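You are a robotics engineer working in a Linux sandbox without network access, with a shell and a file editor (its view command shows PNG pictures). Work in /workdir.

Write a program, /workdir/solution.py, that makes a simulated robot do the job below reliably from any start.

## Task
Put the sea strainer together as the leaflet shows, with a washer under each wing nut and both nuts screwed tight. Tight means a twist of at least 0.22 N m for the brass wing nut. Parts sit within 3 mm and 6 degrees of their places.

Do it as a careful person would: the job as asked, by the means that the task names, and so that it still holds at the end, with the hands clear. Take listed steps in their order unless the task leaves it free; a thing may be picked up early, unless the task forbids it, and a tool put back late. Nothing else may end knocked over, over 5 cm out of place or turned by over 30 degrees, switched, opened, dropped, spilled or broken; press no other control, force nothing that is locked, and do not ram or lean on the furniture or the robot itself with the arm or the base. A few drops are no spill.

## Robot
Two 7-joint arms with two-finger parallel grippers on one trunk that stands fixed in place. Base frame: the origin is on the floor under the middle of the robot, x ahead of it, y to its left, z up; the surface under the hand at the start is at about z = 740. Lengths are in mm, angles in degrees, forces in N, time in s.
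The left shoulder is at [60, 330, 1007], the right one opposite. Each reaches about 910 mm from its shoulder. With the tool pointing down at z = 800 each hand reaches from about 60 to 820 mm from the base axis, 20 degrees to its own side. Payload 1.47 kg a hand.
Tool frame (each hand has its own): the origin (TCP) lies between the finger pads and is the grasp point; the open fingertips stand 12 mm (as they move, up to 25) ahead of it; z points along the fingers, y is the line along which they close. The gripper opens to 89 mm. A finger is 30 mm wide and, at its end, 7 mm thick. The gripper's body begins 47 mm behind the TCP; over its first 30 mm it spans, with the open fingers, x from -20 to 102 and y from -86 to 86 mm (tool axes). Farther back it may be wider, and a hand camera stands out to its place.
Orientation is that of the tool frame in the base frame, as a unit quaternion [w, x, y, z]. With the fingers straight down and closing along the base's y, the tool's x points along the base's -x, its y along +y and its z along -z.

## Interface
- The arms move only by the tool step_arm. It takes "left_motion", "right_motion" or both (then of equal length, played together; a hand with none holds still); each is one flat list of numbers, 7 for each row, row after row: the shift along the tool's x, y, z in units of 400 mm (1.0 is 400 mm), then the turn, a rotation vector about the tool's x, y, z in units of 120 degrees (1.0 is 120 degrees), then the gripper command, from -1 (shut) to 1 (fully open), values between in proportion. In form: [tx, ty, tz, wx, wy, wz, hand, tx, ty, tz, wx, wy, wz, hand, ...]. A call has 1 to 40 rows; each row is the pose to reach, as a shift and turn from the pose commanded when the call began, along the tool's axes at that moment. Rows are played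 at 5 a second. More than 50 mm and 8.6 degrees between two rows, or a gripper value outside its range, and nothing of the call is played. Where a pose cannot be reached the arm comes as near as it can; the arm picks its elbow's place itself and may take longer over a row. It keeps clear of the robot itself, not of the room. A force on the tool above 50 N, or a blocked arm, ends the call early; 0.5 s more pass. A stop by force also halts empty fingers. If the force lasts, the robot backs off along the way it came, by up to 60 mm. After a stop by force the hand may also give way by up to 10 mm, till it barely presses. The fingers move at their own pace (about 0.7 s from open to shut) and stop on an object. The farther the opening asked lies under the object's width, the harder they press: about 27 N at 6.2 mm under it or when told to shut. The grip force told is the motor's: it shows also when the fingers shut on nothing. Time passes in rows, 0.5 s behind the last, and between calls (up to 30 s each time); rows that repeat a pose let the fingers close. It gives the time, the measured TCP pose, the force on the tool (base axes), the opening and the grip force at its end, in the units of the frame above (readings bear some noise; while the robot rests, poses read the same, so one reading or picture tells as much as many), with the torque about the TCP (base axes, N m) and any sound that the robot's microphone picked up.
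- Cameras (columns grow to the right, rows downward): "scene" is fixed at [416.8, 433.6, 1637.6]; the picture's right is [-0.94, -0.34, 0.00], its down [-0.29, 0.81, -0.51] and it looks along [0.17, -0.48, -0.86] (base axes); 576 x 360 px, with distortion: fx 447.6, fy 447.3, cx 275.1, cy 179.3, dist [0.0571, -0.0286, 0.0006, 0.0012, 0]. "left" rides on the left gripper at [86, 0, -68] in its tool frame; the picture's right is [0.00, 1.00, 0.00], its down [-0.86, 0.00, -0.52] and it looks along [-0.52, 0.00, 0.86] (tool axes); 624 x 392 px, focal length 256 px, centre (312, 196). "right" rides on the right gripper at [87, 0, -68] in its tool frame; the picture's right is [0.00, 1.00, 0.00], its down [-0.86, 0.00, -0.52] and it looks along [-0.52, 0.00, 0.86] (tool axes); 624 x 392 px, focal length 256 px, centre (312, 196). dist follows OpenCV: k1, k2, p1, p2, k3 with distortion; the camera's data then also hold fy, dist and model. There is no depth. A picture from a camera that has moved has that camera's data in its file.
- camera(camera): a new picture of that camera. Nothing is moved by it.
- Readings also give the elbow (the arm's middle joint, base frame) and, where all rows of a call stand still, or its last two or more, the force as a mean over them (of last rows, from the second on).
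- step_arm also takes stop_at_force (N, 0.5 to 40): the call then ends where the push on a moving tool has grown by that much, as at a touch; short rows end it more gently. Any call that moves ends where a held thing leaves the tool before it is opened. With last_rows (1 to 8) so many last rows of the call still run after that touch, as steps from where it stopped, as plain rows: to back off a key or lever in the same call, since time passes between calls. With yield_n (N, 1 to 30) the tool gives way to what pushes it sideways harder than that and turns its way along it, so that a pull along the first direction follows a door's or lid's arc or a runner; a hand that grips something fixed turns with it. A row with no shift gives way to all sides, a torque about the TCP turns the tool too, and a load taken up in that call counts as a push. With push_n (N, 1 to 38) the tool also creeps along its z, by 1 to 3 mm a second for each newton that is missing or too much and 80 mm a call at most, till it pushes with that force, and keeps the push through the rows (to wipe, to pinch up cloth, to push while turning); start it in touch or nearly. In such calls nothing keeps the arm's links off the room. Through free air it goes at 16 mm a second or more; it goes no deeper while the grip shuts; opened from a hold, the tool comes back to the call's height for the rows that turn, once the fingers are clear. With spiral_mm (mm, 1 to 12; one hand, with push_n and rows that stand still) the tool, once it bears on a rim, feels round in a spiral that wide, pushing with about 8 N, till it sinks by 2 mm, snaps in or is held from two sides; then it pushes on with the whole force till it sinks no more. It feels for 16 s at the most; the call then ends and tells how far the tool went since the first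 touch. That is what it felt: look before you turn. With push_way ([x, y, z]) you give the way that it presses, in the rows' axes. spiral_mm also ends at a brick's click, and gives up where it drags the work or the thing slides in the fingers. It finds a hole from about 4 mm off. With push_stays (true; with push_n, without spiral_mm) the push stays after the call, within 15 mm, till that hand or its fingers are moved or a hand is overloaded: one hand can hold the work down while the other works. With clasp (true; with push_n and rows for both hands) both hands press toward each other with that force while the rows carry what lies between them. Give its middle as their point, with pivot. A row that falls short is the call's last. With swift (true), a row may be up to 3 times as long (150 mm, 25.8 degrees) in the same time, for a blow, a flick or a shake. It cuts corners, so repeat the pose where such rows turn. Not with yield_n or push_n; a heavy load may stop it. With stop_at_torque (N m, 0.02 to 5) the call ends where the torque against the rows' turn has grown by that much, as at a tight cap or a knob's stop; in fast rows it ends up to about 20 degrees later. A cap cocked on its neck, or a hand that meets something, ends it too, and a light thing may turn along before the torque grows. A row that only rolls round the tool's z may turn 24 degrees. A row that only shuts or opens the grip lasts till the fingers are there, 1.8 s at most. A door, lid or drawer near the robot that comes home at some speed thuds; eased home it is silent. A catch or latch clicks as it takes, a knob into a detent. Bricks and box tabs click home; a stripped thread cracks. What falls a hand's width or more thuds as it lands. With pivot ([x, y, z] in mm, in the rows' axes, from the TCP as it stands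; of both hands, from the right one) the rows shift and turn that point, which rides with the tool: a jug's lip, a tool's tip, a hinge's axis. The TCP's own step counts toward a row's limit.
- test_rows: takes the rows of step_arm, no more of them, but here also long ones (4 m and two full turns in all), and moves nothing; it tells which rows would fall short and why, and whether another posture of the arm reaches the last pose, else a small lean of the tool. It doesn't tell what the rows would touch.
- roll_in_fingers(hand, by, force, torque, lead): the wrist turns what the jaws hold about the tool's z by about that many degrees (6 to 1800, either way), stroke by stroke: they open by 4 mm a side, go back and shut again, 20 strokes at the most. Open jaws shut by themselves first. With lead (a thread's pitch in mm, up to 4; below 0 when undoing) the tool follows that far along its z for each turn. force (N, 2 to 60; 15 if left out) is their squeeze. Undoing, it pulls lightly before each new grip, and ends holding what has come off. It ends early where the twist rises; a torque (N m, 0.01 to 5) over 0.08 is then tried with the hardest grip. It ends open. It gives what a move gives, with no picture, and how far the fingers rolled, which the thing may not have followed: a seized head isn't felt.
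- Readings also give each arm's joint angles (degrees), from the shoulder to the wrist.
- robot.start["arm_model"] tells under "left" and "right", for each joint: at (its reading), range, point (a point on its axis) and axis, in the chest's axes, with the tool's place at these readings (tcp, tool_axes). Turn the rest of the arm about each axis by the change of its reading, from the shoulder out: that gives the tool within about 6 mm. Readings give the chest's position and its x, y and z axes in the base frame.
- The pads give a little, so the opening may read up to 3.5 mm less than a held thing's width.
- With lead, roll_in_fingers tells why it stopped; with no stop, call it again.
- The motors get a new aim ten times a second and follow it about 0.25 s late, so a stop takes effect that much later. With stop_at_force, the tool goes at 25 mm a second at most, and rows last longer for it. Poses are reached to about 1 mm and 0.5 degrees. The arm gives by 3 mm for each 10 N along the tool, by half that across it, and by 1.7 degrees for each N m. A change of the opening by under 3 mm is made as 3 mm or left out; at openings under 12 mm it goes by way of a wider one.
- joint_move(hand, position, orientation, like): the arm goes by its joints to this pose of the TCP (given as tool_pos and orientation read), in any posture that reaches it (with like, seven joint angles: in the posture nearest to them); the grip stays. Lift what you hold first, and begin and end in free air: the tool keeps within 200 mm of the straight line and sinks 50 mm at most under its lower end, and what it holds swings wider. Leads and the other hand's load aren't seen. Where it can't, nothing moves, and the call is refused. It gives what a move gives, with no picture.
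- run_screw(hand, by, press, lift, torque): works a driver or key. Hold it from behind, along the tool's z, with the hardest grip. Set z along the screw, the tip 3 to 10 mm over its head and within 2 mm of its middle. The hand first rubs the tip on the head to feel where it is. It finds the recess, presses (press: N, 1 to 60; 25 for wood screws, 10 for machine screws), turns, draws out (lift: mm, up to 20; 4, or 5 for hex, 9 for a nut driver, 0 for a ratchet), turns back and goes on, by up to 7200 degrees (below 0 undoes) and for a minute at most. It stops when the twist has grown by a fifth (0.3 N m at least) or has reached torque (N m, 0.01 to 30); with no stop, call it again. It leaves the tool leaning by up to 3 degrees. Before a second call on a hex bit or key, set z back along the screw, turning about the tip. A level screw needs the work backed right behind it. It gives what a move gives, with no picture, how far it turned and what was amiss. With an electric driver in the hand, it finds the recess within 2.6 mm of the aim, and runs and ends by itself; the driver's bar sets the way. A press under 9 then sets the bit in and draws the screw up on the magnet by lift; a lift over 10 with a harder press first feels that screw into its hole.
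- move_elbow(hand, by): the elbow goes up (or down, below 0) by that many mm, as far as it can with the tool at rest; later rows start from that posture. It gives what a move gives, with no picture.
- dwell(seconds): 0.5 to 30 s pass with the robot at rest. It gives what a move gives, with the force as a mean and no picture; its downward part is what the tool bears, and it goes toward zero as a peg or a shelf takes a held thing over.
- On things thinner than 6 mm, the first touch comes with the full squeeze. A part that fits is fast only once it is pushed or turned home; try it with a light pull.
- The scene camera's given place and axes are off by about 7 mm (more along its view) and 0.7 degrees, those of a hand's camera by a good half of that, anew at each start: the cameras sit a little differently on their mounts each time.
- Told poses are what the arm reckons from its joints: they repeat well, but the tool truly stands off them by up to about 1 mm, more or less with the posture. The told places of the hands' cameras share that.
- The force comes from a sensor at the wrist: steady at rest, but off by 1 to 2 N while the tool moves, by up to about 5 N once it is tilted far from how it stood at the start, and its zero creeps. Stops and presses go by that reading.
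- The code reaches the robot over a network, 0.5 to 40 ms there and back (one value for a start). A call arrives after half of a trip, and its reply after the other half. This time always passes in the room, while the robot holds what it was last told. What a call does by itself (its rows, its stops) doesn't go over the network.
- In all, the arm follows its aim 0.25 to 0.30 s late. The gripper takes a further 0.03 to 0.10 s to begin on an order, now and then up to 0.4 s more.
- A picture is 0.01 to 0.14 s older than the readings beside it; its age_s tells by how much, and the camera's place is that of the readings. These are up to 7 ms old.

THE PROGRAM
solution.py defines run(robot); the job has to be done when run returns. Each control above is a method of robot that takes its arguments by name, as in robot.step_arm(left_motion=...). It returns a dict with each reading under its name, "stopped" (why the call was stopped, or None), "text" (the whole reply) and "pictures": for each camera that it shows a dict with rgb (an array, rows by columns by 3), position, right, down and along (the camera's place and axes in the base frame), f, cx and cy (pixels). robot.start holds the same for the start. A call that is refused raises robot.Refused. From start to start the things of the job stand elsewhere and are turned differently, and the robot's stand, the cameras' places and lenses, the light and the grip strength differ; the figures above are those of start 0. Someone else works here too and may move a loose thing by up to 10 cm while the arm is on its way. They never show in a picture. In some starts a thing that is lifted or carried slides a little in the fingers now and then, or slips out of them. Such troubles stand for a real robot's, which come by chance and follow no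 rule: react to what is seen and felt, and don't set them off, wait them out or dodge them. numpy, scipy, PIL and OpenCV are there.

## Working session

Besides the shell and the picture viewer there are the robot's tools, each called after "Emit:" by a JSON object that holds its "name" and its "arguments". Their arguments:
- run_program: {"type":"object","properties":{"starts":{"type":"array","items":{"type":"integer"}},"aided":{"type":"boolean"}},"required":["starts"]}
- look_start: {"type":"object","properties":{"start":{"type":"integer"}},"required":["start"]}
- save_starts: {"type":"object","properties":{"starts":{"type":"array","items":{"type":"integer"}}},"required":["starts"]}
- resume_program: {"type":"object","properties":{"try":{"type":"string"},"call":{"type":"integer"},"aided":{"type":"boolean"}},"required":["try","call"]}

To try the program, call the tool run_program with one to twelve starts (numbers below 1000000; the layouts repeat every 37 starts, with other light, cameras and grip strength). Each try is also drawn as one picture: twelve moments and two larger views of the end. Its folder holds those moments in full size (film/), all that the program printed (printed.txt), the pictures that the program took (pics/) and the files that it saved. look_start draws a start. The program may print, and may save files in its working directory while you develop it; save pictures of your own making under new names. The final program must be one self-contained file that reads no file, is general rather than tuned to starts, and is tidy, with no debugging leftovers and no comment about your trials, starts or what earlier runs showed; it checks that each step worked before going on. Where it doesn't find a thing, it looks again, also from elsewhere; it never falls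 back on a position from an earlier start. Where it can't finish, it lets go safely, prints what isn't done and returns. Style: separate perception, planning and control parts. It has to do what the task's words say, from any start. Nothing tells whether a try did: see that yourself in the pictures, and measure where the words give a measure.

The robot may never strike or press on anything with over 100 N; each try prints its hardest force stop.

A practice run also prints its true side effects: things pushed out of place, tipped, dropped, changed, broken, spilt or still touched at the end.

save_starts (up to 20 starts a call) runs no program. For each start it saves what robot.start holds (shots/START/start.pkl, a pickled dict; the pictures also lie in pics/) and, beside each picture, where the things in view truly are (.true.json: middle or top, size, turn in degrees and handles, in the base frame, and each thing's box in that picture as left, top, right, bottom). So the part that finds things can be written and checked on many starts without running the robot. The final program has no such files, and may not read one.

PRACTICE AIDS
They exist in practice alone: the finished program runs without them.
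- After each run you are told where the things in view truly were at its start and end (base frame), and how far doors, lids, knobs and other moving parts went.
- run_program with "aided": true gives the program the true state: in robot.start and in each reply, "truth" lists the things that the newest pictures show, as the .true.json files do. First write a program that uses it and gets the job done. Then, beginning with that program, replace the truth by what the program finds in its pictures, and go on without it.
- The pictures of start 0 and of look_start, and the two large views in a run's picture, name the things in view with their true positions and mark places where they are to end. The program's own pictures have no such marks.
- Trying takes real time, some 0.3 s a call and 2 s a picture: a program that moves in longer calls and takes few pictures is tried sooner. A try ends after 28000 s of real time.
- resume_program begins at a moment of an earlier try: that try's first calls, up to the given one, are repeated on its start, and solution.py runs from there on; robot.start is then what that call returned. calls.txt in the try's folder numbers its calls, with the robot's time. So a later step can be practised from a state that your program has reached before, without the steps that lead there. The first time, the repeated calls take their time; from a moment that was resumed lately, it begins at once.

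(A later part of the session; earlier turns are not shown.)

```bash
cd /workdir; cat src/p2_world.py; sed -n 130,210p src/p1_see.py
```

```text
# ======================================================================================
# Perception: what is known of the bench
# ======================================================================================

LOOSE, HELD, SEATED = "loose", "held", "seated"
GRID_CORNER, GRID_SHAPE, GRID_CELL = np.array([170.0, -750.0]), (200, 300), 5.0
FOUND_SCORE, KEPT_SCORE = 0.58, 0.45


class Ground:
    """An upper bound on the height of unknown things, cut down along each ray that runs free."""

    LEVELS = (0, 12, 25, 45, 70, 100, 135, 170, 205, 240)
    LOW, TALLEST = 30.0, 275.0

    def __init__(self):
        self.cells = GRID_CORNER + GRID_CELL * (np.dstack(np.indices(GRID_SHAPE)) + 0.5)
        self.height = np.full(GRID_SHAPE, self.TALLEST, np.float32)
        self.viewed = np.zeros(GRID_SHAPE, bool)
        self.leaflet = np.zeros(GRID_SHAPE, bool)
        self.bare_looks = np.zeros(GRID_SHAPE)
        self.marked_looks = np.zeros(GRID_SHAPE)

    @property
    def smooth(self):
        """Where the top is bare and shows no edge of a rest or the like."""
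        return (self.bare_looks > 0) & (self.marked_looks <= 0.2 * self.bare_looks)

    def add_leaflet(self, foot):
        """Sets the heights where the leaflet leans; no later view changes them."""
        behind, aside = np.moveaxis((self.cells - foot[:2, 3]) @ foot[:2, :2], -1, 0)
        slope = np.radians(LEAFLET_SLOPE)
        depth = LEAFLET_LENGTH * np.cos(slope)
        self.leaflet = (behind > -3) & (behind < depth + 12) & (abs(aside) < LEAFLET_WIDTH / 2 + 6)
        self.height[self.leaflet] = np.clip(behind * np.tan(slope) + 10, self.LOW + 1, self.TALLEST)[self.leaflet]
        self.viewed |= self.leaflet

    def carve(self, view, models):
        known = np.zeros(view.fingers.shape, np.uint8)
        for kind, place in models:
            fill_hull(known, view.project(apply(place, SHAPES[kind].points)), 1)
        known = grow(known > 0, 4)
        table = self._large_patches(view.table | known, 4000)
        tall = self._hulls(self._large_patches(view.pale & ~known & ~view.fingers, 1200))
        bench = np.zeros(table.shape, np.uint8)
        if table.any():
            fill_hull(bench, cv2.findNonZero((table & ~view.fingers).view(np.uint8))[:, 0], 1)
        free = ~grow(~(table | ((bench == 0) & ~grow(tall, 6))) | view.fingers, 1)
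        for level in self.LEVELS:
            unsure = (self.height > level) & ~self.leaflet
            pixels = view.project(np.c_[self.cells[unsure], np.full(unsure.sum(), TABLE_Z + level)])
            self.height[unsure] = np.where(look_up(free, pixels, False), level, self.height[unsure])
        points = np.dstack([self.cells, np.full(GRID_SHAPE, TABLE_Z)])
        pixels = view.project(points)
        self.viewed |= look_up(~view.fingers, pixels, False)
        bare = look_up(view.table & table & ~grow(known | view.fingers, 5), pixels, False)
        bare &= norm(points - view.place[:3, 3]) < 2 * view.focal
        self.bare_looks += bare
        self.marked_looks += bare & look_up(self._marks(view), pixels, False)

    @staticmethod
    def _large_patches(mask, area):
        mask = grow(~grow(~mask, 1), 1)
        _, labels, stats, _ = cv2.connectedComponentsWithStats(mask.view(np.uint8))
        return mask & (stats[:, cv2.CC_STAT_AREA] > area)[labels]

    @staticmethod
    def _hulls(mask):
        filled = np.zeros(mask.shape, np.uint8)
        for contour in cv2.findContours(grow(mask, 2).view(np.uint8), cv2.RETR_EXTERNAL, cv2.CHAIN_APPROX_SIMPLE)[0]:
            fill_hull(filled, contour[:, 0], 1)
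        return filled > 0

    @staticmethod
    def _marks(view):
        shade = np.log(view.rgb.mean(2) + 8)
        detail = abs(cv2.GaussianBlur(shade, (0, 0), 1.0) - cv2.GaussianBlur(shade, (0, 0), 2.5))
        return grow(detail > max(0.012, 7 * np.median(detail)), 2)


class Part:
    """A loose part of the strainer; its pose is None while its place is not known."""

    def __init__(self, kind):
        self.kind, self.state = kind, LOOSE
        self.pose, self.score, self.views = None, 0.0, []
        self.last_place = None
        self.failed_grips, self.misses = [], 0
        self.stud, self.inspected = None, False

    @property
    def middle(self):
        return apply(self.pose, SHAPES[self.kind].middle)

    def put(self, place, score=1.0, views=()):
        self.pose, self.score, self.views = place, score, list(views)
        self.last_place = self.middle

    def forget(self):
        self.state, self.pose, self.views, self.inspected = LOOSE, None, [], False


class World:
    """The body, the parts and the ground, kept up to date with every view."""

    def __init__(self):
        self.cameras = {hand: Camera() for hand in HANDS}
        self.ground = Ground()
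        self.body, self.body_rating, self.leaflet = None, 0.0, None
        self.parts = [Part(kind) for kind in ("yoke", "lid", "basket", "seal", "nut", "nut", "washer", "washer")]
        self.ruled_out, self.hints = [], {}

    def models(self, skip=None):
        known = [(part.kind, part.pose) for part in self.parts if part.pose is not None and part is not skip]
        return known if self.body is None else [("body", self.body)] + known

    def seat(self, kind, stud=None, body=None):
        """Where a part belongs; stud is +1 or -1 for the parts that go on a stud."""
        return (self.body if body is None else body) @ shift(0, (stud or 0) * STUD_Y, SEAT_HEIGHT[kind])

    def loose(self, kind):
        return [part for part in self.parts if part.kind == kind and part.state == LOOSE and part.pose is not None]

    def missing(self, kind):
        return [part for part in self.parts if part.kind == kind and part.pose is None]

    def seated(self, kind, stud=None):
        return next((part for part in self.parts if (part.kind, part.state, part.stud) == (kind, SEATED, stud)), None)

    def near_seat(self, part, stud):
        """Whether a part lies so near its place that it may have fallen into it."""
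        offset = inverse(self.seat(part.kind, stud)) @ part.pose
        return norm(offset[:2, 3]) < 8 and -8 < offset[2, 3] < 14 and tilt(offset) < 15

    def by_body(self, point, within=105.0):
        return norm(point[:2] - self.body[:2, 3]) < within

    def distrust(self, part):
        """Gives up what was taken for a part, so that the search for it goes on elsewhere."""
        self.ruled_out.append((part.kind, part.middle, np.inf))
        part.forget()

    def best_hint(self, kind):
        """The place where something most like a part was seen most often since the last asking, or None."""
        hints = self.hints.pop(kind, [])
        return max((place for _, place in hints), default=None,
                   key=lambda place: sum(score ** 2 for score, other in hints if norm(other - place) < 30))

    def spot_body(self, view):
        """Takes the body's pose from this view if it shows it better than any before."""
        for found in search(view, "body", []):
            if found.score * found.seen > max(self.body_rating, 0.12) and found.ground > 0.4:
                self.body, self.body_rating = found.pose, found.score * found.seen
        self.ground.carve(view, self.models())

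    def body_in(self, view):
        """The body's pose as this view shows it, which takes out the small errors of the arm's posture."""
        found = fit([view], "body", self.body, (0.8, 0.8, 0.3, 0.01, 0.01, 0.3), self.models()[1:], 4.0)
        return found.pose if found.score > 0.35 else self.body

    def update(self, view):
        for part in self.parts:
            if part.state == LOOSE and part.pose is not None:
                self._follow(part, view)
        for kind in dict.fromkeys(part.kind for part in self.parts):
            self._discover(kind, view)
        self.ground.carve(view, self.models())

    @staticmethod
    def _unsunk(kind, place, view):
        """Draws a pose that lies partly under the bench top back along the camera's ray."""
        ray = view.place[:3, 3] - place[:3, 3]
        sunk = max(TABLE_Z - apply(place, SHAPES[kind].points)[:, 2].min(), 0)
        return shift(*ray * min(sunk, 3.0) / ray[2]) @ place

    def _follow(self, part, view):
        """Refines a known part's pose, or gives the part up for lost where the view shows it is not there."""
        kind, others, middle = part.kind, self.models(part), part.middle
        here = match(view, kind, part.pose, others, 3.0)
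        scale = view.scale(middle)
        if here is None or here.seen < 0.45 or scale < 0.45:
            return
        best_scale = max((earlier.scale(middle) for earlier in part.views), default=0.0)
        if scale < 0.6 * best_scale:
            if here.fill < 0.08 and here.seen > 0.8 and scale > 0.7:
                part.forget()
            return
        level = max(apply(part.pose, SHAPES[kind].points)[:, 2].min(), TABLE_Z)
        guesses = [part.pose] + best_resting_poses(view, kind, accounted_for(view, others, self.leaflet), middle, level)
        reach = np.clip(4 * scale, 3, 8)
        fits = sorted((fit([view], kind, guess, LOOSE_SPREADS[kind], others, reach) for guess in guesses),
                      key=merit, reverse=True)
        if fits[0].score < KEPT_SCORE:
            if here.seen > 0.65 or here.fill < 0.15:
                self.ruled_out.append((kind, middle, scale))
                part.forget()
            return
        views = sorted(part.views, key=lambda earlier: -earlier.scale(middle))[:2] + [view]
        if len(views) > 1:
            joint = max((fit(views, kind, found.pose, LOOSE_SPREADS[kind], others, 3.0) for found in fits[:3]),
                        key=merit)
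            if fit([view], kind, joint.pose, (0.3,) * 6, others, 2.0).score > fits[0].score - 0.08:
                part.put(self._unsunk(kind, joint.pose, view), joint.score, views)
                return
        part.put(self._unsunk(kind, fits[0].pose, view), fits[0].score, [view])

    def _discover(self, kind, view):
        """Searches the view for parts of a kind that are missing or were only poorly seen."""
        def open_parts():
            return sorted((part for part in self.parts if part.kind == kind and part.state == LOOSE
                           and (part.pose is None or part.score < 0.7)), key=lambda part: part.pose is not None)

        def plausible(point):
            return not any(ruled == kind and norm(point[:2] - place[:2]) < 25 and view.scale(point) < 0.7 * scale
                           for ruled, place, scale in self.ruled_out)

        if not open_parts():
            return
        for found in search(view, kind, self.models(), self.leaflet, plausible):
            if found.score > FOUND_SCORE and found.seen > 0.55 and found.ground > 0.5 and open_parts():
                part = open_parts()[0]
                if part.pose is None or found.score > part.score + 0.15:
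                    part.put(found.pose, found.score, [view])
            elif found.score > 0.3 and found.seen > 0.7 and found.ground > 0.4:
                self.hints.setdefault(kind, []).append((found.score, apply(found.pose, SHAPES[kind].middle)))

    def find_askew(self, part, views, near):
        """Searches views from several sides for a part that may not lie flat on the bench."""
        hunch = self.seat(part.kind) if part.pose is None else part.pose
        found = locate(views, part.kind, self.models(part), near, hunch)
        if found.score > FOUND_SCORE + 0.14 * (part.kind == "washer") and found.seen > 0.35:
            part.put(found.pose, found.score, views[-4:])

    def in_hand(self, part, view, grip):
        """Fits a held part, which is expected at the pose grip in the tool's frame."""
        others, pads = self.models(part), shift(z=20.0)

        def attempt(change, spreads=(3.0, 0.5, 1.0, 1.0, 5.0, 3.0)):
            guess = view.tool @ pads @ change @ inverse(pads) @ grip
            return fit([view], part.kind, guess, spreads, others, 7.0, view.tool)

        best = attempt(np.eye(4))
        if part.kind == "basket":
            steady = attempt(np.eye(4), (0.5, 0.3, 1.0, 0.3, 0.5, 1.0))
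            best = steady if steady.score > best.score - 0.05 else best
        if best.score < 0.7:
            changes = [shift(x=x, z=z) for x, z in ((6, 0), (-6, 0), (0, 4), (12, 0), (-12, 0))]
            changes += [turn(y=angle) for angle in (12, -12, 28, -28)]
            rolls = {"nut": (25, -25, 70, -70, 110, -110), "seal": (6, -6, 12, -12)}.get(part.kind, ())
            changes += [turn(x=angle) for angle in rolls]
            other = max(map(attempt, changes), key=lambda found: found.score)
            best = other if other.score > best.score + 0.08 else best
        return best

    def on_seat(self, part, view, guess):
        """Fits a part that was let go on the body; returns the fit and its pose in its seat's frame."""
        body = self.body_in(view)
        spreads = (2.0, 2.0, 2.0, 0.5, 0.5, 5.0) if part.kind == "basket" else (2.0, 2.0, 2.0, 2.0, 2.0, 5.0)
        if part.stud:
            spreads = (0.4, 0.4, 3.0, 2.0, 2.0, 15.0)
        found = fit([view], part.kind, body @ inverse(self.body) @ guess, spreads, self.models(part), 6.0)
        return found, inverse(self.seat(part.kind, part.stud, body)) @ found.pose


def sits(kind, offset):
    """Whether a part at this pose in its seat's frame is in its place."""
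    aside, high, lean = {"nut": (2.0, 13.0, 12.0), "washer": (2.0, 6.0, 15.0)}.get(kind, (2.8, 2.5, 5.0))
    turned = abs(wrap(bearing(offset[:3, 0]), 180)) if kind == "basket" else 0.0
    return norm(offset[:2, 3]) < aside and -5 < offset[2, 3] < high and tilt(offset) < lean and turned < 5


def rides(offset):
    """Whether a seal at this pose in its seat's frame may lie on the lip instead of round it."""
    return 1.3 < norm(offset[:2, 3]) < 9 and norm(offset[:2, 3]) + offset[2, 3] > 2.3
        shape = SHAPES[kind]
        points = apply(place, shape.points)
        pixels = (view.project(points) - corner) * zoom
        shown = ((np.maximum.reduceat(pixels, shape.starts) > 0).all(1)
                 & (np.minimum.reduceat(pixels, shape.starts) < size).all(1))
        front = unit(view.place[:3, 3] - points.mean(0)) if kind == "basket" and tilt(place) > 45 else UP
        heights = points[:, 2].mean() + np.add.reduceat((points - points.mean(0)) @ front, shape.starts) / shape.counts
        solids += [(heights[i], 8 * (index + 1) + int(shape.materials[i]), pixels[start:start + shape.counts[i]])
                   for i, start in zip(np.flatnonzero(shown), shape.starts[shown])]
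    image = np.zeros((size[1], size[0]), np.uint8)
    for _, label, pixels in sorted(solids, key=lambda solid: solid[0]):
        fill_hull(image, pixels, label)
    return image


def outline(view, kind, place):
    """Points round each solid's outline: in the model's frame, in the picture, their normals and materials."""
    shape = SHAPES[kind]
    pixels = view.project(apply(place, shape.points)).clip(-2000, 2000).astype(np.float32)
    hulls = [start + cv2.convexHull(pixels[start:start + count], returnPoints=False)[:, 0]
             for start, count in zip(shape.starts, shape.counts)]
    first, second = np.concatenate(hulls), np.concatenate([np.roll(hull, -1) for hull in hulls])
    materials = np.repeat(shape.materials, [len(hull) for hull in hulls])
    lengths = norm(pixels[second] - pixels[first])
    ends = np.cumsum(lengths)
    marks = np.arange(0.5, ends[-1] - 0.1, np.clip(np.ptp(pixels, axis=0).max() / 50, 1.0, 3.0))
    side = np.searchsorted(ends, marks)
    share = ((ends[side] - marks) / lengths[side])[:, None]
    points = shape.points[first[side]] * share + shape.points[second[side]] * (1 - share)
    along = unit(pixels[second] - pixels[first])[side]
    return points, view.project(apply(place, points)), np.c_[along[:, 1], -along[:, 0]], materials[side]


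def find_edges(view, pixels, normals, materials, reach):
    """For each outline point, the offset to the likeliest edge within reach, and that edge's strength."""
    offsets = np.arange(-reach - 2.5, reach + 2.6, 0.5)
    lines = pixels[:, None] + normals[:, None] * offsets[:, None]
    across = np.c_[-normals[:, 1], normals[:, 0]][:, None]
    colours = sum(sample(view.rgb, lines + across * side) for side in (-0.8, 0, 0.8)) / 3
    step = colours[:, 6:-2] - colours[:, 2:-6]
    contrast = norm(step) + 2.5 * norm(step - step.mean(2, keepdims=True))
    contrast *= 100 / (colours[:, 4:-4].mean((1, 2))[:, None] + 25)
    likeness = np.zeros(lines.shape[:2], np.float32)
    for material in np.unique(materials):
        likeness[materials == material] = sample(view.likeness[material], lines[materials == material])
    strength = contrast * (0.15 + 0.85 * ramp(likeness[:, :-8] - likeness[:, 8:], -0.05, 0.35))
    offsets = offsets[4:-4]
    before, at, after = contrast[:, :-2], contrast[:, 1:-1], contrast[:, 2:]
    strength = strength[:, 1:-1] * (at >= before) * (at >= after)
    best = np.argmax(np.sqrt(strength) * np.exp(-0.5 * (offsets[1:-1] / reach) ** 2), axis=1)
    before, at, after, strength = (values[np.arange(len(best)), best] for values in (before, at, after, strength))
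    return offsets[best + 1] + 0.25 * np.clip((before - after) / (before - 2 * at + after - 1e-6), -1, 1), strength


def match(view, kind, place, others, reach):
    """Pairs the visible outline of a model with edges in the picture; None where too little of it shows."""
    if apply(inverse(view.place), place[:3, 3])[2] < 30 or norm(view.project(place[:3, 3]) - view.centre) > 900:
        return None
    points, pixels, normals, materials = outline(view, kind, place)
    corner, far = np.maximum(pixels.min(0) - 5, 0), np.minimum(pixels.max(0) + 5, view.size - 1)
    if (far - corner < 8).any():
        return None
    zoom = np.clip(330 / (far - corner).max(), 1.5, 4.0)
    size = np.ceil((far - corner) * zoom).astype(int)
    labels = paint(view, [(kind, place)] + others, corner, size, zoom)
    to_view = np.array([[1 / zoom, 0, corner[0]], [0, 1 / zoom, corner[1]]])

    def window(image):
        return cv2.warpAffine(image, to_view, tuple(size), flags=cv2.WARP_INVERSE_MAP | cv2.INTER_LINEAR)

    labels[window(view.fingers.view(np.uint8)) > 0] = HIDDEN
    inner, outer, beyond = (look_up(labels, (pixels + normals * offset - corner) * zoom, HIDDEN)
                            for offset in (-0.7, 1.0, 2.0))
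    clear = (inner == 8 + materials) & (pixels > 3).all(1) & (pixels < view.size - 4).all(1)
    for label in (outer, beyond):
        clear &= (label != HIDDEN) & (label % 8 != materials)
    if clear.sum() < 12:
        return None
    areas = {material: labels == 8 + material for material in np.unique(materials)}
    area = sum(mask.sum() for mask in areas.values())
    fill = sum(window(view.likeness[material])[mask].sum() for material, mask in areas.items()) / area
```

```bash
cd /workdir; cat src/p3_plan.py
```

```text
# ======================================================================================
# Planning: reach, room, grips and ways
# ======================================================================================

SIDE = {"left": 1.0, "right": -1.0}
SHOULDER = {hand: np.array([60.0, 330.0 * side, 1007.0]) for hand, side in SIDE.items()}
UPPER_ARM, FOREARM, WRIST_OFFSET, WRIST_TO_TCP = 297.7, 351.1, 76.0, 246.8
FOREARM_CRANK = 12.8
LONGEST_STRETCH = UPPER_ARM + FOREARM - 5.0
ROLL_RANGE = (20.0, 335.0)
DOWN = pose(np.diag([-1.0, 1.0, -1.0]))
FULLY_OPEN = 89.0
HOVER_HEIGHT = STUD_TOP + 10.0
DRAG_LENGTH = 60.0
RELEASE_HEIGHT = {"seal": 4.0, "washer": 7.0, "nut": 6.0}
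LEANS = (0, 8, -8, 16, -16, 25, -25, 35, -35)
STEEP_LEANS = LEANS + (45, -45, 55, -55)
RISKS = {0.0: 0, 2.5: 25, 7.0: 200}  # how far a hand may cut into the margins round obstacles, and at what cost

Plan = namedtuple("Plan", "hand part tool entry pinch seats cost")


@dataclass
class Pinch:
    """A way to take a part, in the part's own frame."""

    point: tuple  # lies between the pads
    across: np.ndarray  # the line along which they close
    depth: float  # how far the tips go past the point
    slack: float  # by how much they may stay short of that
    width: float  # the opening on the part
    opening: float  # the opening on the way to it
    may_seat: bool = True
    leans: tuple = LEANS  # about the closing line
    offset: float = 9.0  # how far the point may lie toward the lower edge of a leaning finger
    press: float = 0.0  # how hard the tips are pressed on what the part lies on
    cost: float = 0.0


def wrist_of(hand, tools):
    """The wrist's centre for tool poses, when the arm is to be stretched least."""
    axis = tools[..., :3, 2]
    on_axis = tools[..., :3, 3] - WRIST_TO_TCP * axis
    back = SHOULDER[hand] - on_axis
    return on_axis + WRIST_OFFSET * unit(back - axis * (back * axis).sum(-1)[..., None])


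def forearm_of(hand, wrist):
    """The way from the wrist to the elbow, when the elbow stands as high as it can."""
    back = SHOULDER[hand] - wrist
    stretch, back = norm(back)[..., None], unit(back)
    along = np.minimum((stretch ** 2 + FOREARM ** 2 - UPPER_ARM ** 2) / (2 * stretch), FOREARM)
    return back * along + unit(UP - back * back[..., 2:]) * np.sqrt(FOREARM ** 2 - along ** 2)


def outward(hand, tools):
    """The bearing of the wrist from the shoulder."""
    way = tools[..., :3, 3] - WRIST_TO_TCP * tools[..., :3, 2] - SHOULDER[hand]
    return np.degrees(np.arctan2(way[..., 1], way[..., 0]))


def heading_of(tools):
    """How far tools are turned about the upright, their lean left aside."""
    x, z = tools[..., :3, 0], tools[..., :3, 2]
    level = x + (x[..., 2] / (1 - z[..., 2]))[..., None] * (z - UP)
    return np.degrees(np.arctan2(-level[..., 1], -level[..., 0]))


def roll_of(hand, tools):
    """The turn of the wrist's last joint; at 0 the camera stands toward the shoulder."""
    return (SIDE[hand] * (heading_of(tools) - outward(hand, tools)) + 10) % 360 - 10


def tool_pose(hand, point, roll, lean=0.0, back=0.0):
    """A tool that points at a point from some way back, leaning toward its shoulder."""
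    way = bearing(np.asarray(point) - SHOULDER[hand])
    return shift(*point) @ turn(z=way) @ turn(y=-lean) @ turn(z=SIDE[hand] * roll) @ DOWN @ shift(z=-back)


def strain(hand, tools):
    """How awkward tool poses are for an arm; infinite where it cannot take them."""
    wrist = wrist_of(hand, tools)
    stretch, forearm = norm(wrist - SHOULDER[hand]), forearm_of(hand, wrist)
    way, axis, roll = np.radians(outward(hand, tools)), tools[..., :3, 2], roll_of(hand, tools)
    ahead = np.degrees(np.arctan2(axis[..., 0] * np.cos(way) + axis[..., 1] * np.sin(way), -axis[..., 2]))
    aside = np.degrees(np.arcsin(np.clip(abs(axis[..., 1] * np.cos(way) - axis[..., 0] * np.sin(way)), 0, 1)))
    bend = np.degrees(np.arccos(forearm[..., 2] / FOREARM)) - FOREARM_CRANK - ahead
    spare_roll = np.minimum(roll - ROLL_RANGE[0], ROLL_RANGE[1] - roll) - 0.8 * aside
    across = np.maximum(-SIDE[hand] * np.degrees(way) - 50, 0)
    cost = (25 * ramp(stretch, LONGEST_STRETCH - 45, LONGEST_STRETCH) + 10 * ramp(-stretch, -300, -210)
            + 6 * ramp(-spare_roll, -25, 0) + 0.4 * np.maximum(aside - 20, 0) + 0.1 * np.maximum(-ahead - 15, 0)
            + np.maximum(18 - bend, 0) + across)
    possible = (stretch < LONGEST_STRETCH) & (stretch > 200) & (spare_roll > 0) & (across < 22) & (bend > -12)
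    return np.where(possible, cost, np.inf)


def lean_of(tools):
    return np.degrees(np.arccos(np.clip(-tools[..., 2, 2], -1, 1)))


def box_points(boxes, spacing):
    """Points all over the faces of boxes."""
    clouds = []
    for ranges in boxes:
        axes = [np.linspace(a, b, int(np.ceil(abs(b - a) / spacing)) + 1) for a, b in ranges]
        grid = np.stack(np.meshgrid(*axes, indexing="ij"), -1)
        inner = np.zeros(grid.shape[:3], bool)
        inner[1:-1, 1:-1, 1:-1] = True
        clouds.append(grid[~inner])
    return np.vstack(clouds)


@functools.lru_cache(None)
def hand_points(gap):
    """Points on the fingertips, and on the rest of the hand."""
    boxes = finger_boxes(gap)
    return box_points(boxes[:2] + boxes[4:6], 6.0), box_points(boxes[2:4] + boxes[6:] + PALM_BOXES, 13.0)


def load_points(kind, grip):
    """Points on a held part, in the tool's frame, and where it may swing to if it is held by its faces."""
    pads = (0, 0, 20.0)
    swings = (0, 30, -30, 60, -60) if abs(grip[1, 2]) > 0.7 else (0,)
    return np.vstack([apply(turn_about(pads, (0, angle, 0)) @ grip, SHAPES[kind].points) for angle in swings])


class Space:
    """The heights of all that a hand must keep clear of, as it stands now, and the room under overhangs."""

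    CELL = GRID_CELL / 2

    def __init__(self, world, skip=None, tallest=Ground.TALLEST):
        bounds = world.ground.height
        unknown = np.where((bounds > Ground.LOW) & (bounds <= tallest), bounds, 0)
        self.arm_heights = self._finer(grow(unknown * world.ground.viewed, 12))
        unknown = self._finer(grow(unknown, 1))
        solids = [points[start:start + count] - TABLE_Z * UP for kind, place in world.models(skip)
                  for points in [apply(place, SHAPES[kind].points)]
                  for start, count in zip(SHAPES[kind].starts, SHAPES[kind].counts)]
        self.heights = np.maximum(self._raster(solids), unknown)
        self.near_heights, self.wide_heights = grow(self.heights, 1), grow(self.heights, 3)
        standing = [points for points in solids if points[:, 2].min() < 14]
        self.floors = grow(np.maximum(self._raster(standing), unknown), 1)
        depths = [(0, 0, Ground.TALLEST) + points * (1, 1, -1) for points in solids if points[:, 2].min() >= 14]
        depths = grow(self._raster(depths), 3)
        self.ceilings = np.where(depths > 0, Ground.TALLEST - depths - 4, -np.inf)

    @staticmethod
    def _finer(image):
        return cv2.resize(image, None, fx=2, fy=2, interpolation=cv2.INTER_NEAREST)

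    def _cells(self, points):
        return ((points[..., :2] - GRID_CORNER) / self.CELL - 0.5)[..., ::-1]

    def _raster(self, solids):
        heights = np.zeros(2 * np.array(GRID_SHAPE), np.float32)
        for points in sorted(solids, key=lambda points: points[:, 2].max()):
            fill_hull(heights, self._cells(points), points[:, 2].max())
        return heights

    def clearance(self, hand, tools, gap, load=None, snug=False, beneath=False):
        """How far each tool pose could sink before the hand, its arm or its load met something."""
        def carried(points):
            return points @ np.swapaxes(tools[..., :3, :3], -1, -2) + tools[..., None, :3, 3]

        def over(heights, points, outside=Ground.TALLEST):
            cells, levels = self._cells(points), points[..., 2] - TABLE_Z
            heights = look_up(heights, cells, outside)
            if beneath:
                covered = levels < look_up(self.ceilings, cells, 0.0)
                heights = np.where(covered, look_up(self.floors, cells, 0.0), heights)
            return (levels - heights).min(-1)

        tips, rest = hand_points(round(gap))
        room = np.minimum(over(self.heights if snug else self.near_heights, carried(tips)),
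                          over(self.near_heights if snug else self.wide_heights, carried(rest)) - 4)
        if load is not None:
            room = np.minimum(room, over(self.wide_heights, carried(load)))
        wrist = wrist_of(hand, tools)
        forearm = forearm_of(hand, wrist)
        links = np.concatenate([wrist[..., None, :] + forearm[..., None, :] * np.linspace(0, 0.8, 6)[:, None],
                                carried(np.array([(0, 0, -200.0), (0, 0, -260.0)]))], axis=-2)
        return np.minimum(room, over(self.arm_heights, links, 0.0) - 58)


def route(hand, start, start_roll, goal, space, gap, load=None, margin=18.0):
    """The legs of a way over all obstacles: straight up, across, straight down. None if there is none."""
    ends = (start, goal)
    leans = [swing(-UP, tool[:3, 2]) for tool in ends]
    rolls = (start_roll, roll_of(hand, goal))
    headings = [outward(hand, tool) + SIDE[hand] * roll for tool, roll in zip(ends, rolls)]
    length = max(norm(goal[:3, 3] - start[:3, 3]), 1.5 * abs(headings[1] - headings[0]), 2 * norm(leans[1] - leans[0]))
    shares = np.linspace(0, 1, int(length / 10) + 2)

    def between(pair, share):
        return pair[0] + (pair[1] - pair[0]) * share

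    tools = np.array([shift(*between((start[:3, 3], goal[:3, 3]), share)) @ turn(*between(leans, share))
                      @ turn(z=between(headings, share)) @ DOWN for share in shares])
    for _ in range(3):
        lifts = np.maximum(margin - space.clearance(hand, tools, gap, load), 0)
        lifts = (lifts - 12.0 * abs(np.subtract.outer(*[np.arange(len(tools))] * 2))).max(1)
        tools[:, 2, 3] += np.minimum(np.maximum.accumulate(lifts), np.maximum.accumulate(lifts[::-1])[::-1])
        way = wrist_of(hand, tools) - SHOULDER[hand]
        excess = norm(way[:, :2]) - np.sqrt(np.maximum((LONGEST_STRETCH + 3) ** 2 - way[:, 2] ** 2, 0))
        if excess.max() < 0.5:
            return [[tools[0]], list(tools[1:]), [goal]]
        if excess[-1] > 3 or excess[0] > 8:
            return None
        tools[:, :2, 3] -= unit(way[:, :2]) * np.maximum(excess, 0)[:, None]
    return None


def way_out(world, hand, start, gap, part, load):
    """Legs that take a hand up and aside where it stands too near something tall to rise over it."""
    space = Space(world, part)
    risen = shift(z=max(10 - Space(world, part, 70.0).clearance(hand, start, gap, load), 0)) @ start
    if space.clearance(hand, risen, gap, load) > 0:
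        return None
    for distance in (12, 25, 45, 70):
        tools = np.array([shift(*turn(z=angle)[:3, 0] * distance) @ risen for angle in range(0, 360, 30)])
        free = (space.clearance(hand, tools, gap, load) > 0) & np.isfinite(strain(hand, tools))
        if free.any():
            return [[risen], [shift(*unit((tools[free] - risen)[:, :3, 3].mean(0)) * (distance + 8)) @ risen]]
    return None


def roll_from(hand, point, side):
    """The roll at which a hand's camera stands on a given side of a point, told as a bearing."""
    return SIDE[hand] * (side + 180 - bearing(point - SHOULDER[hand])) % 360


def viewpoints(hand, point, distance, space, roll, aside=0.0):
    """Tool poses from which the hand's camera sees a point, the handiest and nearest to a roll first."""
    rolls = np.clip(roll + np.arange(-300, 301, 30.0), ROLL_RANGE[0] + 12, ROLL_RANGE[1] - 12)
    options = [(turned, lean) for turned in np.unique(rolls) for lean in (0, 10, 20, 32, 45)]
    tools = np.array([tool_pose(hand, point, turned, lean, distance) @ shift(y=aside) for turned, lean in options])
    lifts = np.maximum(20 - space.clearance(hand, tools, FULLY_OPEN), 0)
    tools[:, 2, 3] += lifts
    costs = strain(hand, tools) + 0.25 * lifts + [0.6 * lean + 0.25 * abs(turned - roll) for turned, lean in options]
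    return [(costs[i], tools[i]) for i in np.argsort(costs) if np.isfinite(costs[i])]


def pinches(kind, place):
    x, y, z = np.eye(3)
    compass = [turn(z=angle)[:3, 0] for angle in range(0, 360, 15)]
    upright, on_edge = tilt(place) < 35, abs(tilt(place) - 90) < 44
    level = compass[:12] if tilt(place) > 165 else [unit(np.cross(UP, place[2, :3]))]

    def by_faces(points, thickness, depth=9.0):
        return [Pinch(point, z, depth, 0.3 * depth + 1, thickness, thickness + 18, False, STEEP_LEANS, depth,
                      cost=18 - 2 * depth) for point in points if on_edge]

    if kind == "basket":
        anyhow = [Pinch((0, 0, high), way, 9.0, 6.0, width, opening, False, STEEP_LEANS, cost=cost)
                  for high, width, opening, cost in ((30, 61.0, 89.0, 0), (77, 12.0, 40.0, 30)) for way in level]
        return [Pinch((0, 0, 78), x, 9.0, 6.0, 8.0, 32.0)] * (tilt(place) < 65) + anyhow * (not upright)
    if kind == "seal":
        crest = 41.8 * unit(place[2, :3] * (1, 1, 0)) + 1.8 * z
        by_crest = [Pinch(crest + far * level[0], np.cross(level[0], place[2, :3]), 2.0, 2.5, 4.0, 18.0, False, (0,),
                          cost=10 + 0.3 * abs(far))
                    for far in (0, 10, -10, 16, -16, 22, -22) if abs(tilt(place) - 90) < 20]
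        return ([Pinch(40.5 * way + 1.8 * z, way, 2.4, 3.0, 10.5, 29.0) for way in compass]
                + by_faces([41.8 * way + 1.8 * z for way in compass], 4.0) + by_crest)
    if kind == "lid":
        if upright:
            return [Pinch((0, 0, 24), way, 8.0, 6.0, 50.0, 70.0) for way in compass[:12]]
        return ([Pinch((0, 0, 29), way, 9.0, 5.0, 48.0, 68.0, True, STEEP_LEANS, 0.0) for way in level]
                + [Pinch((0, 0, 3.5), way, 3.0, 2.5, 64.0, 84.0, False, STEEP_LEANS) for way in level]
                + by_faces([40 * way + 10 * z for way in compass], 6.0, 5.0))
    if kind == "yoke":
        depth, ends = 3.3 if tilt(place) < 20 else 7.0, (y, -y)
        return ([Pinch(4 * z, turn(z=angle)[:3, 0], depth, 3.3, 70.0, 89.0, cost=abs(angle))
                 for angle in (0, 20, -20, 40, -40)]
                + [Pinch(52 * end + 4 * z, y, depth, 3.3, 56.0, 72.0, False, LEANS[:3], 0.0) for end in ends]
                + [Pinch(50 * end + 4 * z, x, depth, 3.3, 24.0, 44.0, False) for end in ends]
                + by_faces([far * end + 4 * z for end in ends for far in (40, 54, 68)]
                           + [30 * way + 4 * z for way in compass[::3]], 8.0))
    if kind == "washer":
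        underside = (0, 0, 0.8 - 0.8 * np.sign(place[2, 2]))
        by_corner = [Pinch(underside, way, 0.0, 3.5, 22.3, 30.0, leans=(46, -46, 54, -54), offset=16.0, press=7.0)
                     for way in compass[:12]]
        by_pads = [Pinch((0, 0, 0.8), way, 4.6, 3.0, 23.5, 36.0, leans=(0,)) for way in compass[:12]]
        return by_corner + by_pads * bool(place[2, 3] > TABLE_Z + 4.5)
    return nut_pinches(place, compass[:12])
< truncated lines 288-292 >
...3)
    if tilt(place) < 35:
        found = [Pinch((0, 0, 6), y, 3.5, 2.5, 17.5, 34.0)]
    else:
        found = [Pinch((0, 0, 17), unit(x - place[2, :3] * place[2, 0]), 7.0, 5.0, 38.6, 54.0, False, STEEP_LEANS)]
    for way in compass:
        across = place[:3, :3].T @ turn(z=bearing(place[:3, 0]))[:3, :3] @ way
        along = (SHAPES["nut"].points - 11 * z) @ across
        middle = 11 * z + across * (along.max() + along.min()) / 2
        found.append(Pinch(middle, across, 7.0, 5.0, np.ptp(along), np.ptp(along) + 13, False, STEEP_LEANS, 4.0,
                           cost=90 + 40 * abs(way[0])))
    return found


def grips(kind, place):
    """Tool poses that pinch a part, leaning about the closing line by several angles, with their pinches."""
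    floor = {"lid": 14.0, "washer": -5.0, "seal": -0.7}.get(kind, 0.0) if tilt(place) < 35 else -100.0
    for pinch in pinches(kind, place):
        across, point = place[:3, :3] @ pinch.across, apply(place, pinch.point)
        down = -place[:3, 2] if tilt(place) < 25 else -UP
        down = unit(down - across * np.dot(down, across))
        if abs(across[2]) > (0.42 if tilt(place) < 25 else 0.7):
            continue
        tip = tip_reach(pinch.width)
        corners = np.array([(x, y * (pinch.width / 2 + 4), tip) for x in (15, -15) for y in (1, -1)])
        for way, lean in itertools.product((across, -across), pinch.leans):
            tool = pose(np.c_[np.cross(way, down), way, down], point) @ turn(y=lean)
            tool = tool @ shift(x=np.clip(0.45 * lean, -pinch.offset, pinch.offset), z=pinch.depth - tip)
            lowest = apply(tool, corners)
            sunk = max(floor - apply(inverse(place), lowest)[:, 2].min(), TABLE_Z - lowest[:, 2].min(), 0)
            tool = shift(z=sunk) @ tool
            if kind == "nut" or tilt(place) < 25 or not in_its_own_way(kind, place, tool, pinch.opening):
                yield tool, pinch


def in_its_own_way(kind, place, tool, opening):
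    """Whether the open hand would meet the very part that it comes down to take."""
    points = apply(place, np.vstack([SHAPES[kind].points, SHAPES[kind].cloud]))
    points = apply(inverse(tool), points - np.multiply.outer((0, 8, 16, 28, 40), UP)[:, None]).reshape(-1, 1, 3)
    boxes = np.sort(finger_boxes(opening) + PALM_BOXES)
    return bool(((points > boxes[..., 0]) & (points < boxes[..., 1])).all(-1).any())


def unhooking(world, part):
    """The moves that free a ring from the lug it hangs on; a single null move for any other part."""
    x, y, z = apply(inverse(world.body), part.middle)
    moves, out = [np.eye(4)], np.sign(y) * world.body[:3, 1]
    if part.kind not in ("seal", "yoke") or tilt(part.pose) < 45 or norm((x, abs(y) - 62, z - 52)) > 30:
        return moves
    if part.kind == "seal":
        return moves + [shift(*out * far + UP * (STUD_TOP - 26 - z)) for far in (0, 10, 20, 30, 40)]
    pivot, short = apply(world.body, (0, np.sign(y) * 55, 83)), 42 - bearing((83 - z, abs(y) - 55))
    return moves + [shift(z=4) @ turn_about(pivot, np.cross(out, UP) * angle) for angle in np.arange(0, short + 3, 3.0)]


def seat_tools(world, kind, stud, grip, hand):
    """The tool poses that put a held part on its seat, in every way that it may sit, and their costs."""
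    seat = world.seat(kind, stud)
    yaws = (0, 180) if kind in ("basket", "yoke") else range(0, 360, 15)
    leans = (0, 2, 4, 6, 8) if stud else (0,)
    way = turn(z=bearing(seat[:3, 3] - SHOULDER[hand]) + 90)[:3, 0]
    options = list(itertools.product(leans, yaws))
    places = np.array([turn_about(seat[:3, 3], -lean * way) @ seat @ turn(z=yaw) for lean, yaw in options])
    tools = shift(z=RELEASE_HEIGHT.get(kind, 0.0)) @ places @ inverse(grip)
    hover = shift(z=HOVER_HEIGHT - SEAT_HEIGHT[kind] - RELEASE_HEIGHT.get(kind, 0.0))
    costs = np.maximum(strain(hand, tools), strain(hand, hover @ tools)) + [12.0 * lean for lean, _ in options]
    if kind == "nut":
        costs += 0.2 * np.maximum(abs(roll_of(hand, tools) - stroke_rolls(hand)[0]) - 20, 0)
    if kind == "washer":
        costs += 25 * abs(tools[:, :3, 1] @ seat[:3, 1])
    return tools, costs


def stroke_rolls(hand):
    """The rolls between which a hand turns a nut clockwise by half a turn."""
    return (75.0, 255.0) if hand == "right" else (275.0, 95.0)


def best_seat_tool(world, space, kind, stud, grip, gap, hand, extra=lambda tools: 0.0):
    tools, costs = seat_tools(world, kind, stud, grip, hand)
    costs = costs + extra(tools)
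    order = [i for i in np.argsort(costs)[:24] if np.isfinite(costs[i])]
    if order:
        for i, room in zip(order, space.clearance(hand, tools[order], gap, snug=True)):
            if room > -3.0:
                return tools[i], costs[i]
    return None, np.inf


def righting_limit(kind, grip):
    """How far the hand can lean over to stand a held part up; its camera is in the way on one side."""
    down = -grip[:3, 2]
    if abs(down[1]) > 0.6:
        return 0.0 if kind == "nut" else 45.0
    return 58.0 if down[0] < 0 else 34.0


def shortfall(kind, grip):
    """By how much a held part falls short of upright when the hand leans over as far as it can."""
    return max(np.degrees(np.arccos(np.clip(-grip[2, 2], -1, 1))) - righting_limit(kind, grip), 0.0)


def entry_to(space, hand, part, tool, opening, risk):
    """From where a hand that comes straight down gets to a grip: the grip itself, or beside an overhang; or None."""
    sideways = part.kind in ("nut", "washer") and part.middle[2] < TABLE_Z + 25 and lean_of(tool) > 20
    snug, least = risk > 0, -max(risk, 2.5)
    if space.clearance(hand, tool, opening, snug=snug, beneath=sideways) < least:
        return None
    if not sideways:
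        return tool
    way = unit(-tool[:3, 2] * (1, 1, 0)) + 0.3 * UP
    load = apply(inverse(tool) @ part.pose, SHAPES[part.kind].points[::3])
    for back in range(0, 90, 8):
        entry = shift(*way * back) @ tool
        if back and space.clearance(hand, entry, opening, snug=snug, beneath=True) < least:
            break
        if space.clearance(hand, entry, opening, load, snug) > least - 2.5:
            return entry
    return None


def jams(space, hand, tool, pinch, moves, risk):
    """Whether the fingers would catch something else while they close, or in the moves that follow."""
    closing = [(tool, gap) for gap in np.arange(pinch.width, pinch.opening, 4.0)]
    return any(np.min(space.clearance(hand, tools, gap, snug=True, beneath=True)) < -max(risk, 2.5)
               for tools, gap in closing + [(np.array(moves) @ tool, pinch.width)])


def grip_costs(world, part, options):
    """How poor grips are, whichever hand takes them."""
    tools = np.array([tool for tool, _ in options])
    standing = tilt(part.pose) < 35
    askew = np.degrees(np.arccos(np.clip(-tools[:, :3, 2] @ (part.pose[:3, 2] if standing else UP), -1, 1)))
    costs = (0.5 if standing else 0.15) * askew + 0.1 * lean_of(tools) + [pinch.cost for _, pinch in options]
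    if part.kind == "seal" and standing:
        heights = np.array([apply(part.pose, pinch.point)[2] for _, pinch in options])
        costs += 12 * np.maximum(heights.max() - heights - 1.5, 0) + 5 * askew * (heights < TABLE_Z + 4.5)
    if part.kind == "washer":
        by_pads = 60 * abs(tools[:, :3, 1] @ world.body[:3, 0]) + 25 * len(part.failed_grips)
        costs = np.where([pinch.press > 0 for _, pinch in options], 70 + 2 * abs(lean_of(tools) - 54), costs + by_pads)
    for failed in part.failed_grips:
        costs += 30 * (norm(tools[:, :3, 3] - failed[:3, 3]) < 12) * (abs(tools[:, :3, 1] @ failed[:3, 1]) > 0.93)
    return costs


def plans(world, part, stud, hand_cost):
    """Ways to take a part, the best first; hand_cost rates tool poses by how far a hand has to go."""
    kind, space = part.kind, Space(world, part)
    options = list(grips(kind, part.pose))
    if not options:
        return []
    tools, base = np.array([tool for tool, _ in options]), grip_costs(world, part, options)
    freeing = unhooking(world, part)
    freed, ranked = shift(z=45) @ freeing[-1], []
    for hand in HANDS:
        costs = base + np.maximum(strain(hand, tools), strain(hand, freed @ tools)) + hand_cost(hand, tools)
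        ranked += [(costs[i], hand, i) for i in np.flatnonzero(np.isfinite(costs))]
    found = []
    for cost, hand, i in sorted(ranked):
        if len(found) >= 4 and cost > sorted(plan.cost for plan in found)[1]:
            break
        tool, pinch = options[i]
        for risk in RISKS:
            pinch = replace(pinch, opening=min(pinch.opening, pinch.width + 9)) if risk else pinch
            entry = entry_to(space, hand, part, tool, pinch.opening, risk)
            if entry is not None and not (world.by_body(part.middle) and jams(space, hand, tool, pinch, freeing, risk)):
                break
        else:
            continue
        grip, seat_cost = inverse(tool) @ part.pose, np.inf
        if pinch.may_seat:
            seat_cost = best_seat_tool(world, space, kind, stud, grip, pinch.width + 10, hand)[1]
        seats = bool(np.isfinite(seat_cost))
        short = shortfall(kind, grip)
        detour = 90 + 20 * (tilt(part.pose) < 35 and not pinch.may_seat) + 0.8 * short + 60 * (short > 33)
        detour += 100 * (kind == "washer" and not pinch.press)
        cost += RISKS[risk] + 0.5 * norm(entry[:3, 3] - tool[:3, 3]) + (min(seat_cost, 89) if seats else detour)
        found.append(Plan(hand, part, tool, entry, pinch, seats, cost))
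    return sorted(found, key=lambda plan: plan.cost)


def seating_hand(world, kind, stud):
    """The hand that is nearer to a part's seat."""
    return min(HANDS, key=lambda hand: norm(world.seat(kind, stud)[:3, 3] - SHOULDER[hand]))


def bare_room(world, space):
    """How far the bench top is bare and smooth round each cell of the ground."""
    busy = ~world.ground.smooth | (space.heights[::2, ::2] > 0)
    return cv2.distanceTransform(1 - cv2.medianBlur(busy.view(np.uint8), 3), cv2.DIST_L2, 5) * GRID_CELL


def free_spots(world, space, part, hand, next_hand):
    """Bare places on the bench for a held part, handy for this hand and for the one that takes it next."""
    room = bare_room(world, space)[::4, ::4] - SHAPES[part.kind].radius
    spots = world.ground.cells[::4, ::4]
    costs = 0.8 * np.maximum(50 - room, 0) + 0.04 * norm(spots - part.middle[:2])
    for user in (hand, next_hand):
        costs += 0.25 * np.maximum(abs(norm(spots - SHOULDER[user][:2]) - 530) - 90, 0)
    costs[room < 8] = np.inf
    chosen = []
    while len(chosen) < 14 and np.isfinite(costs.min()):
        best = np.unravel_index(costs.argmin(), costs.shape)
        chosen.append((costs[best], spots[best]))
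        costs[norm(spots - spots[best]) < 45] = np.inf
    return chosen


def set_down_tools(world, part, stud, grip, gap, hand):
    """Tool poses that stand a held part on a free spot as upright as can be, the best first."""
    kind, space = part.kind, Space(world, part)
    next_hand = seating_hand(world, kind, stud)
    load = apply(grip, SHAPES[kind].points)
    lowest = np.vstack([load, box_points(finger_boxes(gap)[::4], 40.0)])
    righting = swing(UP, -grip[:3, 2])
    full = norm(righting)
    limit = min(full, righting_limit(kind, grip))
    leans = [full] if full < 20 else [lean for lean in (full, 58.0, 52.0, 45.0, 34.0, 20.0, 0.0) if lean <= limit]
    tools, costs = [], []
    for lean, yaw in itertools.product(leans, range(0, 360, 20)):
        attitude = turn(z=yaw) @ DOWN @ turn(*(-unit(righting) * lean))
        place = attitude @ grip
        height = TABLE_Z - apply(attitude, lowest)[:, 2].min()
        cost = 0.9 * (full - lean) + 0.1 * lean + 40 * (full - lean > 33)
        if kind == "yoke":
            cost += 15 * abs(place[:3, 1] @ world.body[:3, 0])
        tools.append(shift(*-apply(place, SHAPES[kind].middle)[:2], height) @ attitude)
        costs.append(cost)
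    ranked = []
    for spot_cost, spot in free_spots(world, space, part, hand, next_hand):
        there = shift(*spot) @ np.array(tools)
        total = spot_cost + np.array(costs) + np.maximum(strain(hand, there), strain(hand, shift(z=60) @ there))
        ranked += [(total[i], there[i]) for i in np.flatnonzero(np.isfinite(total))]
    ranked.sort(key=lambda entry: entry[0])
    return (tool for _, tool in ranked if space.clearance(hand, tool, min(gap + 16, FULLY_OPEN)) > -2.5)


def nudge_tools(hand, seal, way):
    """Tool poses that set the shut fingertips on a seal's edge on one side, the handiest first."""
    tips = seal[:3, 3] + 45.0 * way + (0, 0, 5.0)
    tools = np.array([tool_pose(hand, tips, roll, lean, tip_reach(0.0)) for roll in range(30, 331, 10)
                      for lean in (0, 8, 16, 24)])
    costs = strain(hand, shift(z=15) @ tools) + 2 * lean_of(tools) + 60 * abs(tools[:, :3, 0] @ way)
    return [tools[i] for i in np.argsort(costs)[:4] if np.isfinite(costs[i])]


def drags(world, part):
    """Ways to draw a small part into the open under the shut fingertips, as (hand, tool, way), the best first."""
    space, tips, found = Space(world, part), hand_points(0)[0], []
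    room, shares = bare_room(world, space), np.linspace(0, 1, 7)
    crown = np.array([*part.middle[:2], apply(part.pose, SHAPES[part.kind].points)[:, 2].max()])
    for side, lean, roll in itertools.product(range(0, 360, 15), (20, 30, 42), range(0, 360, 90)):
        way, attitude = turn(z=side)[:3, 0], turn(z=side) @ turn(y=lean) @ DOWN @ turn(z=roll)
        edge = apply(attitude, tips)
        edge = edge[edge[:, 2] < edge[:, 2].min() + 0.1].mean(0)
        steps = np.outer(shares, DRAG_LENGTH * way)
        tools = np.array([shift(*crown + 5 * way - edge + step) @ attitude for step in steps])
        cells = ((crown + steps)[:, :2] - GRID_CORNER) / GRID_CELL - 0.5
        cramped = np.maximum(45 - look_up(room, cells[:, ::-1], 0.0), 0) @ shares
        for hand in HANDS:
            cost = cramped + strain(hand, shift(z=15) @ tools).max()
            if np.isfinite(cost) and space.clearance(hand, tools, 0.0, snug=True).min() > -2.5:
                found.append((cost, hand, tools[0], steps[-1]))
    return [entry[1:] for entry in sorted(found, key=lambda entry: entry[0])]


def starting_turn(hand, tool, nut, most):
    """Rows that turn a held nut clockwise about its stud, as far as the arm can follow."""
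    rows = np.array([turn_about(nut[:3, 3], (0, 0, -angle)) @ tool for angle in np.arange(0, max(most, 1), 8.0)])
    possible = np.logical_and.accumulate(np.isfinite(strain(hand, rows)))
    return [tool] + list(rows[possible])


def fork_tool(hand, nut, roll):
    """The tool over a nut, its tips beside the wings, with the least lean that lets the arm reach; or None."""
    tips = nut[:3, 3] + (0, 0, 14.0)
    for lean in np.arange(0, 12.1, 1.0):
        tool = tool_pose(hand, tips, roll, lean, tip_reach(13.0))
        if np.isfinite(strain(hand, shift(z=14) @ tool)):
            return tool
    return None
```

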